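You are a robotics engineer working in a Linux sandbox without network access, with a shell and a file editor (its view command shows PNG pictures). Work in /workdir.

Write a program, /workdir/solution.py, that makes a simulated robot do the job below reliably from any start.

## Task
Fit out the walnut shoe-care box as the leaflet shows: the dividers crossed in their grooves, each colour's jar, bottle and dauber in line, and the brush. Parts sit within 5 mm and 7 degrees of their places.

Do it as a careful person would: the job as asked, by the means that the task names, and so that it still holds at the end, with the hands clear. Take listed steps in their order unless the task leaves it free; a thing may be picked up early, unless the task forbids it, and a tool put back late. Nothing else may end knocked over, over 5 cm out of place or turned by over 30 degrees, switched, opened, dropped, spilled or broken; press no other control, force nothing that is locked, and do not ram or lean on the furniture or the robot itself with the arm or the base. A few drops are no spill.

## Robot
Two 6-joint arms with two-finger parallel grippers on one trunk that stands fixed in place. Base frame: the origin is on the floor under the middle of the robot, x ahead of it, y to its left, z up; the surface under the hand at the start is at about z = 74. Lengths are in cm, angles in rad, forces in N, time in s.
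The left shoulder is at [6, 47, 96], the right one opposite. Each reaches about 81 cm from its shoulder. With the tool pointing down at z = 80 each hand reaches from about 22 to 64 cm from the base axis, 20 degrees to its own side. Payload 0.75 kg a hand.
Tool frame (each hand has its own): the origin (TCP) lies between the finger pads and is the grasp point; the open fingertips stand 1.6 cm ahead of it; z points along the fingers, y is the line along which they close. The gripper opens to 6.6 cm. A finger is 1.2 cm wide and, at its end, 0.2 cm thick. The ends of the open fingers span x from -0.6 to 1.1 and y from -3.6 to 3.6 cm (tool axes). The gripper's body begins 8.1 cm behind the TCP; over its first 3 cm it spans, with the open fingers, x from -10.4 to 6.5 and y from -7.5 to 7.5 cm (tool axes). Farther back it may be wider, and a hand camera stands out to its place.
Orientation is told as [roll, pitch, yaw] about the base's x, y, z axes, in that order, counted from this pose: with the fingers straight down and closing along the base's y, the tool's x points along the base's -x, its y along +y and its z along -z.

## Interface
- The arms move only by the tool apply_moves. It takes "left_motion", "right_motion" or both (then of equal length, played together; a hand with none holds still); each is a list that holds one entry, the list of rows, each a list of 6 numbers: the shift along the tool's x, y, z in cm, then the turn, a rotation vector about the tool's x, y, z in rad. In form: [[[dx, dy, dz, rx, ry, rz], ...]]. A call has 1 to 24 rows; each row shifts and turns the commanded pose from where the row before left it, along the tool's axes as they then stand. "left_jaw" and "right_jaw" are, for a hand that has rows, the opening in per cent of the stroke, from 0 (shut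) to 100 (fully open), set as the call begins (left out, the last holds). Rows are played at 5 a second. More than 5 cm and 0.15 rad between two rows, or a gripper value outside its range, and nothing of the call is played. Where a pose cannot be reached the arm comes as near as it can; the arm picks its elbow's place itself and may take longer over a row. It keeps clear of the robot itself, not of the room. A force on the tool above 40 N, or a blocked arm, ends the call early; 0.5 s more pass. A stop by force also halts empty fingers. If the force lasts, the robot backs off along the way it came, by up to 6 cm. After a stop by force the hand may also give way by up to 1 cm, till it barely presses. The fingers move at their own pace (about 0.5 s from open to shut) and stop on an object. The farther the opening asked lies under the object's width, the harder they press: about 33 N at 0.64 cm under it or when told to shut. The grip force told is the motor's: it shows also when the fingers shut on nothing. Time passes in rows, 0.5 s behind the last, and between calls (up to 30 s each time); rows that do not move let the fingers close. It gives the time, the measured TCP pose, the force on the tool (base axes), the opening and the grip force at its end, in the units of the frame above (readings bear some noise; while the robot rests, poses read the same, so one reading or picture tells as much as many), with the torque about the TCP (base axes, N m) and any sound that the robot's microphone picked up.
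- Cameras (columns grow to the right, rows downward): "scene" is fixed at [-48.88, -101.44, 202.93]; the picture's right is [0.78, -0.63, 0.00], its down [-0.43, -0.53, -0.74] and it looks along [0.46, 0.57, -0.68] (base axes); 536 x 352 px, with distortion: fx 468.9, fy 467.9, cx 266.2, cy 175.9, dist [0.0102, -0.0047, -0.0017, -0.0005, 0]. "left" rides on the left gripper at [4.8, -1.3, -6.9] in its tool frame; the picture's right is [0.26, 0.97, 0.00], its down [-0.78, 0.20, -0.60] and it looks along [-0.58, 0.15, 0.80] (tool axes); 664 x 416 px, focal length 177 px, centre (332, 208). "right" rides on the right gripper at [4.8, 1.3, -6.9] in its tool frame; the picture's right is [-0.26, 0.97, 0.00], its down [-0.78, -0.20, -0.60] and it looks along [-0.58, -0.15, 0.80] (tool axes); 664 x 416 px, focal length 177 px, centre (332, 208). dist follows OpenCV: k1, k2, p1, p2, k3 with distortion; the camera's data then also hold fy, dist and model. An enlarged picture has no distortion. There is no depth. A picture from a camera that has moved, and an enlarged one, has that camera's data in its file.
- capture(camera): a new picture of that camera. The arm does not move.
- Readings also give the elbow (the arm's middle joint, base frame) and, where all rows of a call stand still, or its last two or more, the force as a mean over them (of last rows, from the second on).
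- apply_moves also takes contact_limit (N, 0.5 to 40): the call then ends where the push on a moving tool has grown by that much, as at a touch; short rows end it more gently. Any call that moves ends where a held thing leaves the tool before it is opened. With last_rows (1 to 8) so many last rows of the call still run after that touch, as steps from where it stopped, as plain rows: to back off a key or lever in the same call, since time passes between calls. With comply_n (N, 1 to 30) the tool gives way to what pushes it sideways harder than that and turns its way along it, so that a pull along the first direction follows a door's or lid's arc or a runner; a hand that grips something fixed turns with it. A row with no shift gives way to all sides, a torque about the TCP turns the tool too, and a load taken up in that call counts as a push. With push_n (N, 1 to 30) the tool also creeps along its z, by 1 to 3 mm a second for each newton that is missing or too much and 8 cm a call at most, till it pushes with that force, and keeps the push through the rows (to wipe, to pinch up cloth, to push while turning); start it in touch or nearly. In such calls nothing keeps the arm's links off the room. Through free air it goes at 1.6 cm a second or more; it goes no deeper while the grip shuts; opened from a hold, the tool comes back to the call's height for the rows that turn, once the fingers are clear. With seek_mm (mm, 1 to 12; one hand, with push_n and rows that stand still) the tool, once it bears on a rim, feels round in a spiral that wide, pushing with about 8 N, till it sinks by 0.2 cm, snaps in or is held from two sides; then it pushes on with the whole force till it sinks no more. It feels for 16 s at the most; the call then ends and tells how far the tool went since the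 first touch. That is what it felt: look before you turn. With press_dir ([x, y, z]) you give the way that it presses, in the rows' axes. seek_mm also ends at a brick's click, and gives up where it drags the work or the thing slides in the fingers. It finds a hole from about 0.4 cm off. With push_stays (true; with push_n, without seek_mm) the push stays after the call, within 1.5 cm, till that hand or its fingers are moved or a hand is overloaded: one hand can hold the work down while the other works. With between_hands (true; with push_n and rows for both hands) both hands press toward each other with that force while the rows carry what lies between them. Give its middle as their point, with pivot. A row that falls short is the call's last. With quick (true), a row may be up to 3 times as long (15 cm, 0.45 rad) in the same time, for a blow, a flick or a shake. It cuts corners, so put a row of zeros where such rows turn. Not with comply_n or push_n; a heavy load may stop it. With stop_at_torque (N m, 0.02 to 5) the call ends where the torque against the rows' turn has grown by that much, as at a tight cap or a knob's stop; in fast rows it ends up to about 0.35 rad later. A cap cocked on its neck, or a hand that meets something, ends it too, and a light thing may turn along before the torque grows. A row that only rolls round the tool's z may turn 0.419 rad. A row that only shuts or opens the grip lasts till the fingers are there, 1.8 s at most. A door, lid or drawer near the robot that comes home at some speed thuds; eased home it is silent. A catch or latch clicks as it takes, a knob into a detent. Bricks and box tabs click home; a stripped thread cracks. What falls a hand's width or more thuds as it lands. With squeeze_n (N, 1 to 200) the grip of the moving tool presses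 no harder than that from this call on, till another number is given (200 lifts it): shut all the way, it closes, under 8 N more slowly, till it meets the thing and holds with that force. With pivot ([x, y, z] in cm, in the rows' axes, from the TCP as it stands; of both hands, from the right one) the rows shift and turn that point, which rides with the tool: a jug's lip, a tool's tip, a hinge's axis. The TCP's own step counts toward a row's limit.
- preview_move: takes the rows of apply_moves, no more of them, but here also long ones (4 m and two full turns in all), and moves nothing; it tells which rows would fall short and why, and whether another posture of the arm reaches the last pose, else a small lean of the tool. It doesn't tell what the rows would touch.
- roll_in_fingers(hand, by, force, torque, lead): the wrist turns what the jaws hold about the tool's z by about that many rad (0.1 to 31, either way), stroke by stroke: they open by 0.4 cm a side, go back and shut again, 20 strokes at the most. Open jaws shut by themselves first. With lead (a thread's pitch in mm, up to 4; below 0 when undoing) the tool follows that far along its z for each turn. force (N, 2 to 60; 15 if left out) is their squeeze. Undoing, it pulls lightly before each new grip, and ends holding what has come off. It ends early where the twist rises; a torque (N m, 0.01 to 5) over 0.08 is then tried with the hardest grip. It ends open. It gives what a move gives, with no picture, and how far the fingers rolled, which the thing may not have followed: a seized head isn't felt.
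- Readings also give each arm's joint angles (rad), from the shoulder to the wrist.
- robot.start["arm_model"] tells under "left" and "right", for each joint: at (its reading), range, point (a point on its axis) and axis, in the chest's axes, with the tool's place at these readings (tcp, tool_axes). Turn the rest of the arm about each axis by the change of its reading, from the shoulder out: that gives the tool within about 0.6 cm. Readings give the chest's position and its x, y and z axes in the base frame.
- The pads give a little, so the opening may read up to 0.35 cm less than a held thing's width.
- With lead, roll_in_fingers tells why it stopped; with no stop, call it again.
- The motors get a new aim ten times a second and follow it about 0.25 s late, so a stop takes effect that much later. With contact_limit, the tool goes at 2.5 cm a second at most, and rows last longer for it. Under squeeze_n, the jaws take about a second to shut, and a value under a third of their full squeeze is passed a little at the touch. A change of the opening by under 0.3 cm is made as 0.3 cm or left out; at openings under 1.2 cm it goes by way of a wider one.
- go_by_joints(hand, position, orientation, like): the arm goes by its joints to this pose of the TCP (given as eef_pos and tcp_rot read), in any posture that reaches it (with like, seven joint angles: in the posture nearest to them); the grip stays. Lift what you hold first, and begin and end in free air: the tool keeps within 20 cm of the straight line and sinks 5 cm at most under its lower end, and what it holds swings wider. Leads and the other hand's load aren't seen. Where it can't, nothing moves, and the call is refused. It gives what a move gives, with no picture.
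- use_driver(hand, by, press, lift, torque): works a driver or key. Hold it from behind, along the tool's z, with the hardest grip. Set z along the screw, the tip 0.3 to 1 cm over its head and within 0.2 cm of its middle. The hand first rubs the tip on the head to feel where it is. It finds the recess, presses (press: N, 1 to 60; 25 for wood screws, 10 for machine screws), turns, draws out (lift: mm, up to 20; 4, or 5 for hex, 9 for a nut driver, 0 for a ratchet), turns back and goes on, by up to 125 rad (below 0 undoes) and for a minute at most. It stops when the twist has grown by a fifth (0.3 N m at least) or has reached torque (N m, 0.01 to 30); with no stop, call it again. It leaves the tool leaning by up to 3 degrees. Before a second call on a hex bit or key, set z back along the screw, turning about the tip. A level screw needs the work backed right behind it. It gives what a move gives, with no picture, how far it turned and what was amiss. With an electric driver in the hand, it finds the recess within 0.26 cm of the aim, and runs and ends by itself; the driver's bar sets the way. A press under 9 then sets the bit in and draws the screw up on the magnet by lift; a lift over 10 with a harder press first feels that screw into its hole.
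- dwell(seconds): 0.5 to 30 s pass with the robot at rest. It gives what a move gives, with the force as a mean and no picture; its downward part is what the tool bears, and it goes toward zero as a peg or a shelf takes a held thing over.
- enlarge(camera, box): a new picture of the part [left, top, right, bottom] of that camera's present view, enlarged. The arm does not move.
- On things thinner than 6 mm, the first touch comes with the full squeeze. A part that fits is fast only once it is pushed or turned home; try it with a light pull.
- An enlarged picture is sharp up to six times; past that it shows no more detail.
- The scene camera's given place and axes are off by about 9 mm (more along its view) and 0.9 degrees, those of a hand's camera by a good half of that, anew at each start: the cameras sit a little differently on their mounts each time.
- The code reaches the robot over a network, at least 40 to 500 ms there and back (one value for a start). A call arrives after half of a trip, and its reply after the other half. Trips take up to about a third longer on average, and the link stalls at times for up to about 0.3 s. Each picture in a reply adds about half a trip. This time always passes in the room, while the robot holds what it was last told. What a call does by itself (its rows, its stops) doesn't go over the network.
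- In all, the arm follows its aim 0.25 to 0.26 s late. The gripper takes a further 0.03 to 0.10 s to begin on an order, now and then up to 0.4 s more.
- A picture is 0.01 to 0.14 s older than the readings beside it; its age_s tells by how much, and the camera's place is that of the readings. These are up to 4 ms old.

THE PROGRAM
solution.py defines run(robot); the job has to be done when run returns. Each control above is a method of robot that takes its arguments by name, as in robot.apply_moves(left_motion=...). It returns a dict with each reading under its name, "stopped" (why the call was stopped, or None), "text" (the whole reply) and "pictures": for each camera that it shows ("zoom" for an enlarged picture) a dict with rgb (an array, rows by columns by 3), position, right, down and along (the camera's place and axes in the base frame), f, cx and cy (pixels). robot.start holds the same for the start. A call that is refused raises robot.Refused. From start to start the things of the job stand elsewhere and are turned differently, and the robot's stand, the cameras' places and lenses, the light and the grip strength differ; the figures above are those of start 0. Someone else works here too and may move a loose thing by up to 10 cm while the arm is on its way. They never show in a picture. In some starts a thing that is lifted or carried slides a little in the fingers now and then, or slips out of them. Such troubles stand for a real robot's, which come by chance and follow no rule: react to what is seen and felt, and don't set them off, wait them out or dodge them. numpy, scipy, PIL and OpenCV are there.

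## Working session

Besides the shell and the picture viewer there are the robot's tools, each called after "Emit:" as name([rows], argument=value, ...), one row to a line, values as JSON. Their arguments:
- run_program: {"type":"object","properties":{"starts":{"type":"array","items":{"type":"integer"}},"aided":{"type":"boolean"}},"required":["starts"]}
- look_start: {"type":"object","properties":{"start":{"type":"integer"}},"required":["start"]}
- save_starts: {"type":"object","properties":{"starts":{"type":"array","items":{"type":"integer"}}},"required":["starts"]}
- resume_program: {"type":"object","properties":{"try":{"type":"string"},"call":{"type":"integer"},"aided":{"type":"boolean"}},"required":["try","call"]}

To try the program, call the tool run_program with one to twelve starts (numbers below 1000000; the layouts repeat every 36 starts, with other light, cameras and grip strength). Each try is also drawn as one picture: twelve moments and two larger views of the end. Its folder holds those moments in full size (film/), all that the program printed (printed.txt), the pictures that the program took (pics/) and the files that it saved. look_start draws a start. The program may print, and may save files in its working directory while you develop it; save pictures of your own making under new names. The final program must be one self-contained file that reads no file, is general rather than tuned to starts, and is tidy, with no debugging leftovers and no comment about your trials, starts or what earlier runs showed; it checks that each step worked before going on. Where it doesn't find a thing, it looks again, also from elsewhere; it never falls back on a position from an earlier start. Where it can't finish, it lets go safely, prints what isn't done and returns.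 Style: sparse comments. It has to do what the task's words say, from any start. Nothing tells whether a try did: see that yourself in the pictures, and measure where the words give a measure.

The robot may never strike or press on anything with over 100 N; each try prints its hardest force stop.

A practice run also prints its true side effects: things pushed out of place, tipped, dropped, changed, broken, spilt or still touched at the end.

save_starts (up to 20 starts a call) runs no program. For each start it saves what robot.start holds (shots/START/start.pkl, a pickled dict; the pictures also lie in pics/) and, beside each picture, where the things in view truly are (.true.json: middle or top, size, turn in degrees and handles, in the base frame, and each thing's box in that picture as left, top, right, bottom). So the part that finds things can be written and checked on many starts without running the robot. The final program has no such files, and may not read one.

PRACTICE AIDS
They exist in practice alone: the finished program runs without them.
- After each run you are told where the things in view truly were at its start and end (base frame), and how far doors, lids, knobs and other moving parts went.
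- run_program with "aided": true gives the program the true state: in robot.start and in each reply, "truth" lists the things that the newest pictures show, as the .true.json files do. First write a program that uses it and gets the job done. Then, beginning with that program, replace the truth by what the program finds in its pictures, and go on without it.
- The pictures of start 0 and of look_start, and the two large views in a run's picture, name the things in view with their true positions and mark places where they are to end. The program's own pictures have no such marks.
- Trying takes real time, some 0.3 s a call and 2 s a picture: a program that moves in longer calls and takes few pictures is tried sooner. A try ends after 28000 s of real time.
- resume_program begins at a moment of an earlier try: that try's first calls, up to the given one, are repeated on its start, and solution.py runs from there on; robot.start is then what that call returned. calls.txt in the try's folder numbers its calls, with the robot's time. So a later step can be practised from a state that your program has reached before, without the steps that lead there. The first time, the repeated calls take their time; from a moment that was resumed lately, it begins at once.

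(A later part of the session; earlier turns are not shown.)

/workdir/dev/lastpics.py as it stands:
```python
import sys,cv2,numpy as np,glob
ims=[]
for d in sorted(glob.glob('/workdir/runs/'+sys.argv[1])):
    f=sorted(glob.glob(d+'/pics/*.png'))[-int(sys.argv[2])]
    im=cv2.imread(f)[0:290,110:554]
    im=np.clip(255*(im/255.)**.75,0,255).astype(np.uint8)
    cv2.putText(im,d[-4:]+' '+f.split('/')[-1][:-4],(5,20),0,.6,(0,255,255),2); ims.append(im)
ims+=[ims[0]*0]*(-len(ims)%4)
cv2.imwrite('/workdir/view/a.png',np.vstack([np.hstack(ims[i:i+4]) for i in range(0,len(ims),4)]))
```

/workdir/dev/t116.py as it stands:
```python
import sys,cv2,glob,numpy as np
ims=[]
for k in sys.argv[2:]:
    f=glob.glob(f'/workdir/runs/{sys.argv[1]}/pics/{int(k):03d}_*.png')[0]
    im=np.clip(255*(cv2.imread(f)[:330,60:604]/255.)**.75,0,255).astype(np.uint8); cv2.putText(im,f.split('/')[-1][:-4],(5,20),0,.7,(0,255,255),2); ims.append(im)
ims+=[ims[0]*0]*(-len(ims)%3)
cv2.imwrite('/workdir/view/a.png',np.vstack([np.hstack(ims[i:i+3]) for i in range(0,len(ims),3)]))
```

```bash
cd /workdir && cat > e082.txt <<'EOF'
3275|48.2 -8.4 -90|47.1 -5.6 76.7 -90|47.2 -11.5 76.7 0 47.2 -5.6 76.7 0 47.1 0.2 76.7 180|44.4 2.9 77.6 50.0 3.0 79.2 54.5 3.1 80.2 44.3 -2.7 77.6 50.2 -2.9 79.2 54.4 -2.7 80.2 44.3 -8.8 77.6 50.3 -8.5 79.2 54.5 -8.5 80.2|44.2 -14.3 77.6 50.2 -14.1 79.2
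3276|42.8 -8.1 -89|41.7 -5.3 76.7 91|41.7 -11.2 76.7 0 41.7 -5.3 76.7 -179 41.6 0.5 76.7 1|38.9 3.3 77.6 44.3 3.4 79.2 48.9 3.4 80.2 38.7 -2.5 77.6 44.6 -2.6 79.2 48.9 -2.3 80.2 38.8 -8.4 77.6 44.6 -8.6 79.2 49.1 -8.2 80.2|38.7 -14.3 77.6 44.6 -14.0 79.2
3277|42.6 -3.6 -83|41.2 -1.0 76.7 -83|41.9 -6.7 76.7 8 41.2 -1.0 76.7 -172 40.4 4.7 76.7 -173|37.2 7.1 77.6 42.8 8.0 79.2 nan nan nan 37.8 1.5 77.6 44.0 2.3 79.2 48.0 2.9 80.2 38.7 -4.4 77.6 44.4 -3.3 79.2 48.7 -3.0 80.2|39.4 -10.1 77.6 45.3 -9.3 79.2
3278|43.7 -3.2 -90|42.5 -0.5 76.7 -90|42.6 -6.2 76.7 0 42.5 -0.4 76.7 -180 42.6 5.4 76.7 -180|39.6 8.1 77.6 45.5 8.3 79.2 49.9 8.3 80.2 39.7 2.4 77.6 45.5 2.6 79.2 49.8 2.4 80.2 39.7 -3.1 77.6 45.5 -3.4 79.2 49.8 -3.3 80.2|39.8 -9.2 77.6 45.5 -9.1 79.2
3280|44.2 -5.4 -90|43.1 -2.7 76.7 -90|43.1 -8.5 76.7 0 43.1 -2.7 76.7 -180 43.0 3.1 76.7 -180|40.1 5.9 77.6 46.0 5.9 79.2 50.3 6.1 80.2 40.2 0.1 77.6 46.1 0.2 79.2 50.4 0.3 80.2 40.2 -5.6 77.6 46.1 -5.7 79.2 50.3 -5.6 80.2|40.2 -11.4 77.6 46.1 -11.3 79.2
3281|48.5 -8.9 95|49.8 -11.5 76.7 -85|50.3 -17.3 76.7 5 49.8 -11.5 76.7 -174 49.3 -5.7 76.7 -175|53.5 -19.9 77.6 47.6 -20.3 79.2 43.3 -20.9 80.2 52.9 -13.9 77.6 47.4 -14.8 79.2 42.9 -15.1 80.2 52.4 -8.2 77.6 46.8 -9.0 79.2 42.2 -9.2 80.2|51.9 -2.7 77.6 46.2 -3.2 79.2
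3282|52.3 1.3 -89|51.1 4.0 76.7 -89|51.2 -1.8 76.7 -179 51.2 4.1 76.7 1 51.0 9.8 76.7 -179|48.1 12.7 77.6 53.8 12.8 79.2 58.3 12.8 80.2 48.4 6.8 77.6 54.0 6.8 79.2 58.4 7.1 80.2 48.4 1.1 77.6 54.3 1.2 79.2 58.5 1.2 80.2|48.5 -4.7 77.6 54.5 -4.7 79.2
3283|49.3 -2.4 -87|48.1 0.3 76.7 -87|48.4 -5.5 76.7 3 48.1 0.3 76.7 3 47.7 6.1 76.7 3|44.7 8.8 77.6 50.5 9.2 79.2 54.8 9.5 80.2 45.0 3.0 77.6 50.9 3.2 79.2 55.2 3.7 80.2 45.5 -2.8 77.6 51.2 -2.4 79.2 nan nan nan|45.6 -8.7 77.6 51.6 -8.4 79.2
3284|48.4 1.7 -109|48.2 4.6 76.7 -108|46.4 -0.8 76.7 161 50.1 10.1 76.7 161 48.2 4.6 76.7 162|48.1 13.7 77.6 53.7 11.9 79.2 57.8 10.6 80.2 46.3 8.3 77.6 51.9 6.5 79.2 56.1 5.0 80.2 44.6 2.8 77.6 50.2 0.9 79.2 54.3 -0.4 80.2|42.9 -2.7 77.6 48.3 -4.7 79.2
3285|40.5 -13.6 -90|39.4 -10.8 76.7 -90|39.4 -16.6 76.7 0 39.4 -10.9 76.7 0 39.4 -5.1 76.7 0|36.7 -2.4 77.6 42.2 -2.1 79.2 46.7 -2.1 80.2 36.7 -8.0 77.6 42.4 -8.0 79.2 46.7 -7.9 80.2 36.8 -13.7 77.6 42.4 -13.8 79.2 46.7 -13.6 80.2|36.7 -19.4 77.6 42.5 -19.5 79.2
3286|52.7 -11.6 -90|51.6 -8.8 76.7 -90|51.6 -8.8 76.7 0 51.6 -3.0 76.7 180 51.6 -14.6 76.7 0|48.9 0.0 77.6 54.5 -0.1 79.2 59.0 -0.2 80.2 48.8 -5.8 77.6 54.7 -6.0 79.2 58.8 -6.0 80.2 48.9 -11.8 77.6 54.5 -11.7 79.2 58.9 -11.8 80.2|48.8 -17.4 77.6 54.5 -17.4 79.2
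3287|47.0 5.3 -92|46.0 8.1 76.7 -92|45.8 2.3 76.7 178 46.0 8.0 76.7 178 46.2 13.9 76.7 177|43.5 17.0 77.6 49.1 16.8 79.2 53.7 16.5 80.2 43.2 11.2 77.6 49.0 11.0 79.2 53.5 10.7 80.2 42.9 5.1 77.6 48.8 5.0 79.2 53.2 4.9 80.2|42.8 -0.4 77.6 48.8 -0.7 79.2
EOF
python3 dev/endcheck.py < e082.txt; python3 dev/lastpics.py '082_*' 1; cp view/a.png view/a1.png; python3 dev/lastpics.py '082_*' 2; cp view/a.png view/a2.png; grep -c "left the tool" runs/078_*/printed.txt runs/081_*/printed.txt runs/082_*/printed.txt | grep -v ":0"; grep -c "missed" runs/078_*/printed.txt runs/081_*/printed.txt runs/082_*/printed.txt | grep -v ":0"
```

```text
3275 True True [(0.27, 'red jar'), (0.3, 'red bottle'), (0.32, 'blue bottle')] divider turn 0.0
3276 True True [(0.28, 'blue jar'), (0.3, 'black jar'), (0.38, 'red bottle')] divider turn 1.0
3277 True True [(0.19, 'black bottle'), (0.23, 'red bottle'), (0.31, 'brown bottle')] divider turn 1.0
3278 True True [(0.15, 'brown bottle'), (0.19, 'black jar'), (0.25, 'red jar')] divider turn 0.0
3280 True True [(0.16, 'brown jar'), (0.18, 'red bottle'), (0.19, 'black jar')] divider turn 0.0
3281 True True [(0.22, 'red jar'), (0.23, 'brown bottle'), (0.29, 'brown jar')] divider turn 1.0
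3282 True True [(0.2, 'red bottle'), (0.22, 'brown jar'), (0.31, 'blue bottle')] divider turn 0.0
3283 True True [(0.17, 'black dauber'), (0.2, 'red jar'), (0.24, 'blue bottle')] divider turn 0.0
3284 True True [(0.23, 'blue bottle'), (0.24, 'blue jar'), (0.28, 'black jar')] divider turn 1.0
3285 True True [(0.25, 'blue jar'), (0.31, 'red jar'), (0.32, 'black jar')] divider turn 0.0
3286 True True [(0.21, 'brown bottle'), (0.21, 'red jar'), (0.25, 'black jar')] divider turn 0.0
3287 True True [(0.16, 'black jar'), (0.21, 'blue bottle'), (0.22, 'red jar')] divider turn 1.0
runs/078_start3253/printed.txt:1
runs/078_start3255/printed.txt:1
runs/078_start3258/printed.txt:1
runs/081_start3269/printed.txt:1
runs/081_start3270/printed.txt:2
runs/082_start3276/printed.txt:2
runs/082_start3277/printed.txt:1
runs/082_start3278/printed.txt:1
runs/082_start3285/printed.txt:1
runs/082_start3286/printed.txt:1
runs/078_start3255/printed.txt:1
runs/081_start3266/printed.txt:1
runs/082_start3276/printed.txt:4
```

View /workdir/view/a1.png

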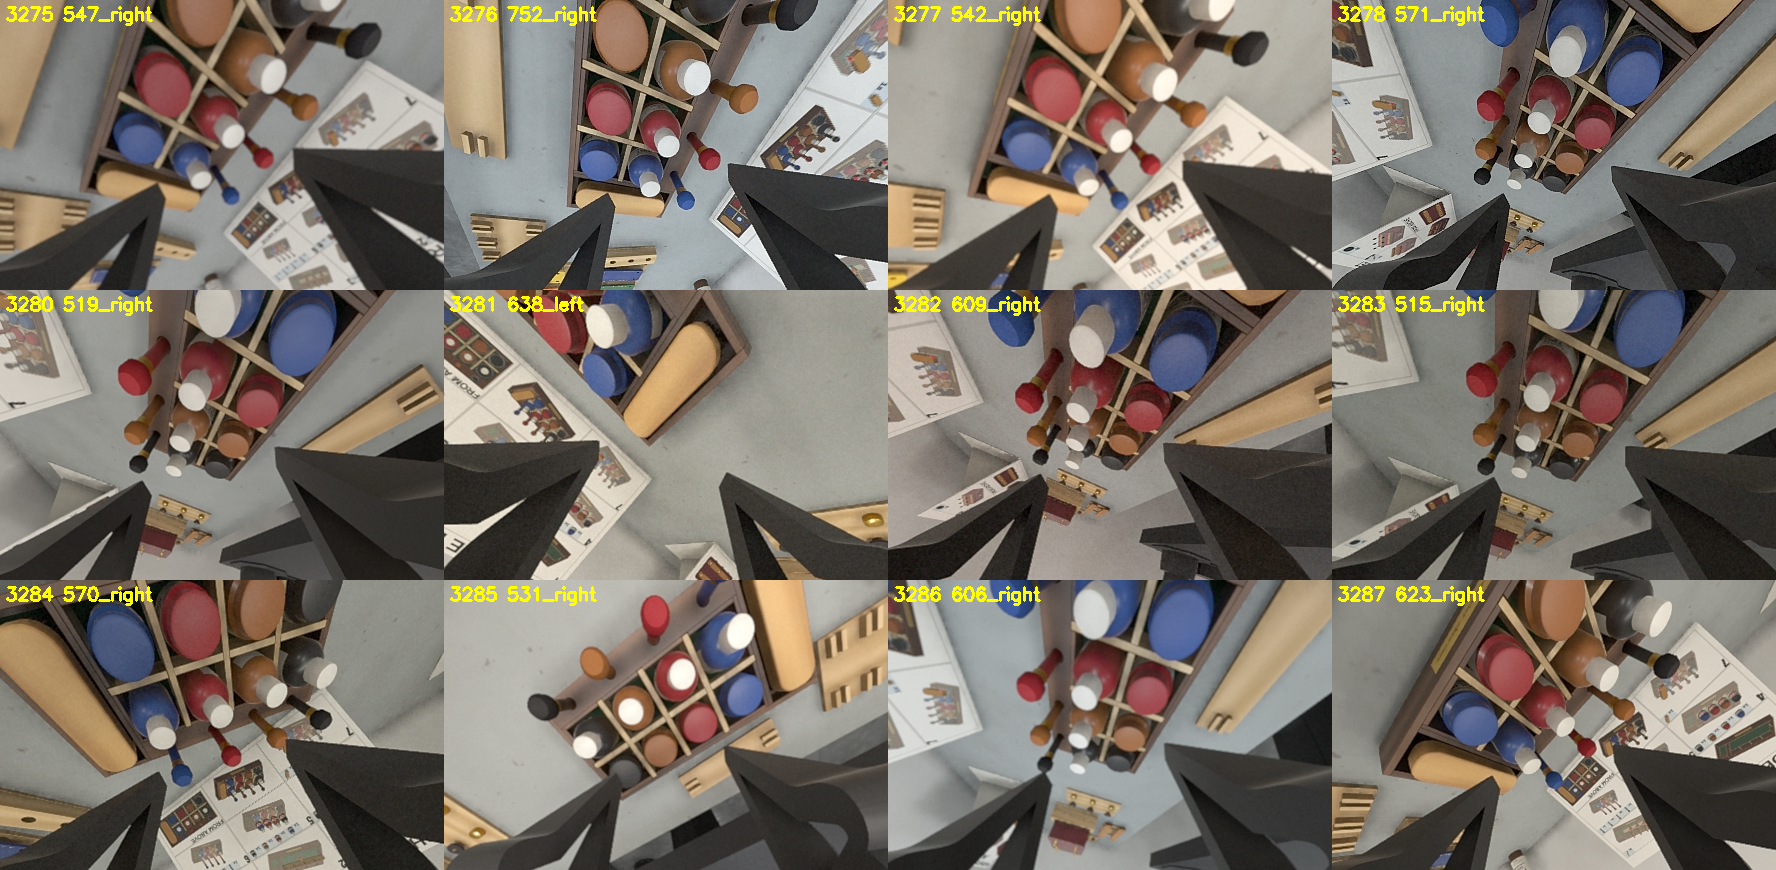

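View /workdir/view/a2.png

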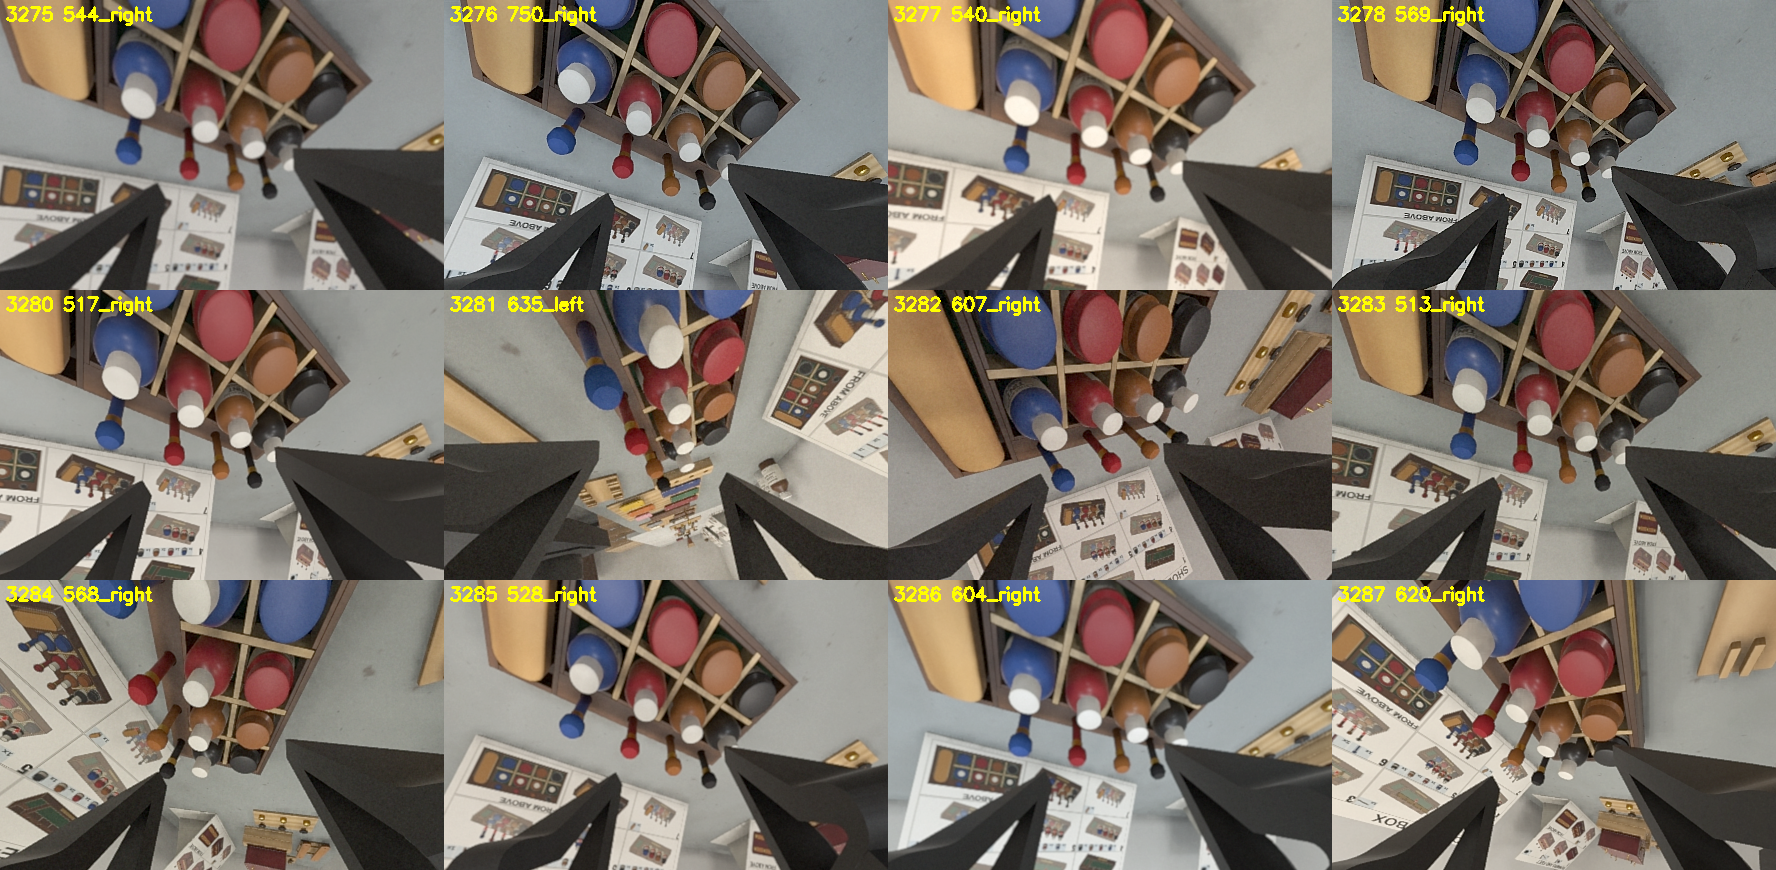

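```bash
cd /workdir && ls runs/082_start3276/pics/*.png | xargs -n1 basename | sed 's/.png//' | tail -42 | tr '\n' ' '; python3 dev/t116.py 082_start3276 $(ls runs/082_start3276/pics/*.png | xargs -n1 basename | cut -c1-3 | tail -20 | head -15 | sed 's/^0*//')
```

```text
549_right 551_right 558_right 562_right 573_right 575_right 577_right 579_right 587_right 595_right 597_right 599_right 601_right 620_right 632_right 634_right 638_right 641_right 644_right 646_right 659_right 671_right 673_right 676_right 679_right 682_right 689_right 693_right 695_right 701_right 704_right 708_left 710_left 717_left 720_left 727_left 730_right 737_right 741_right 747_right 750_right 752_right 
```

View /workdir/view/a.png

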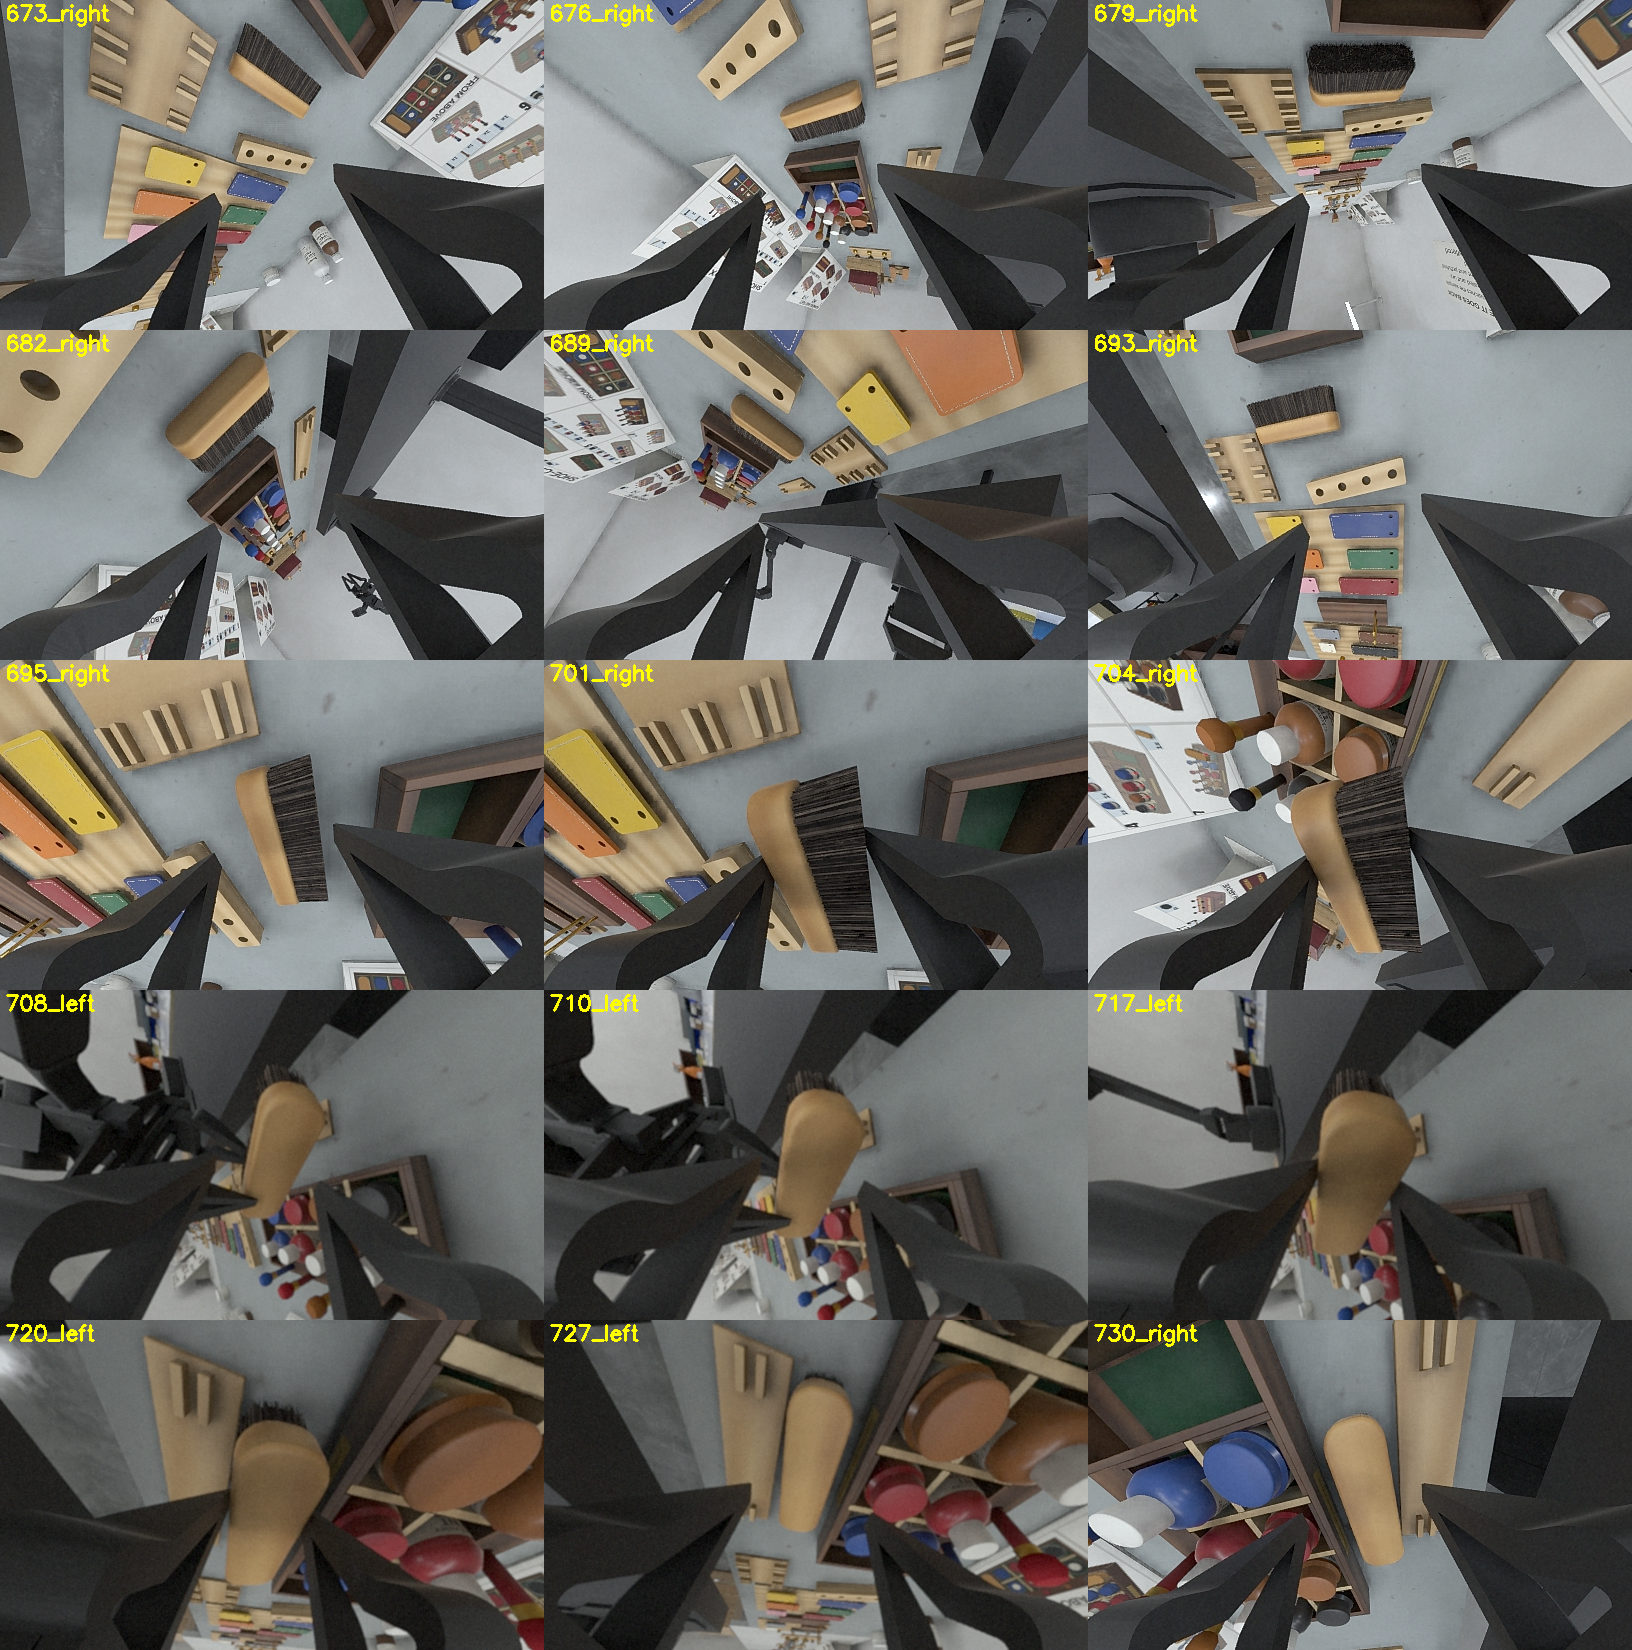

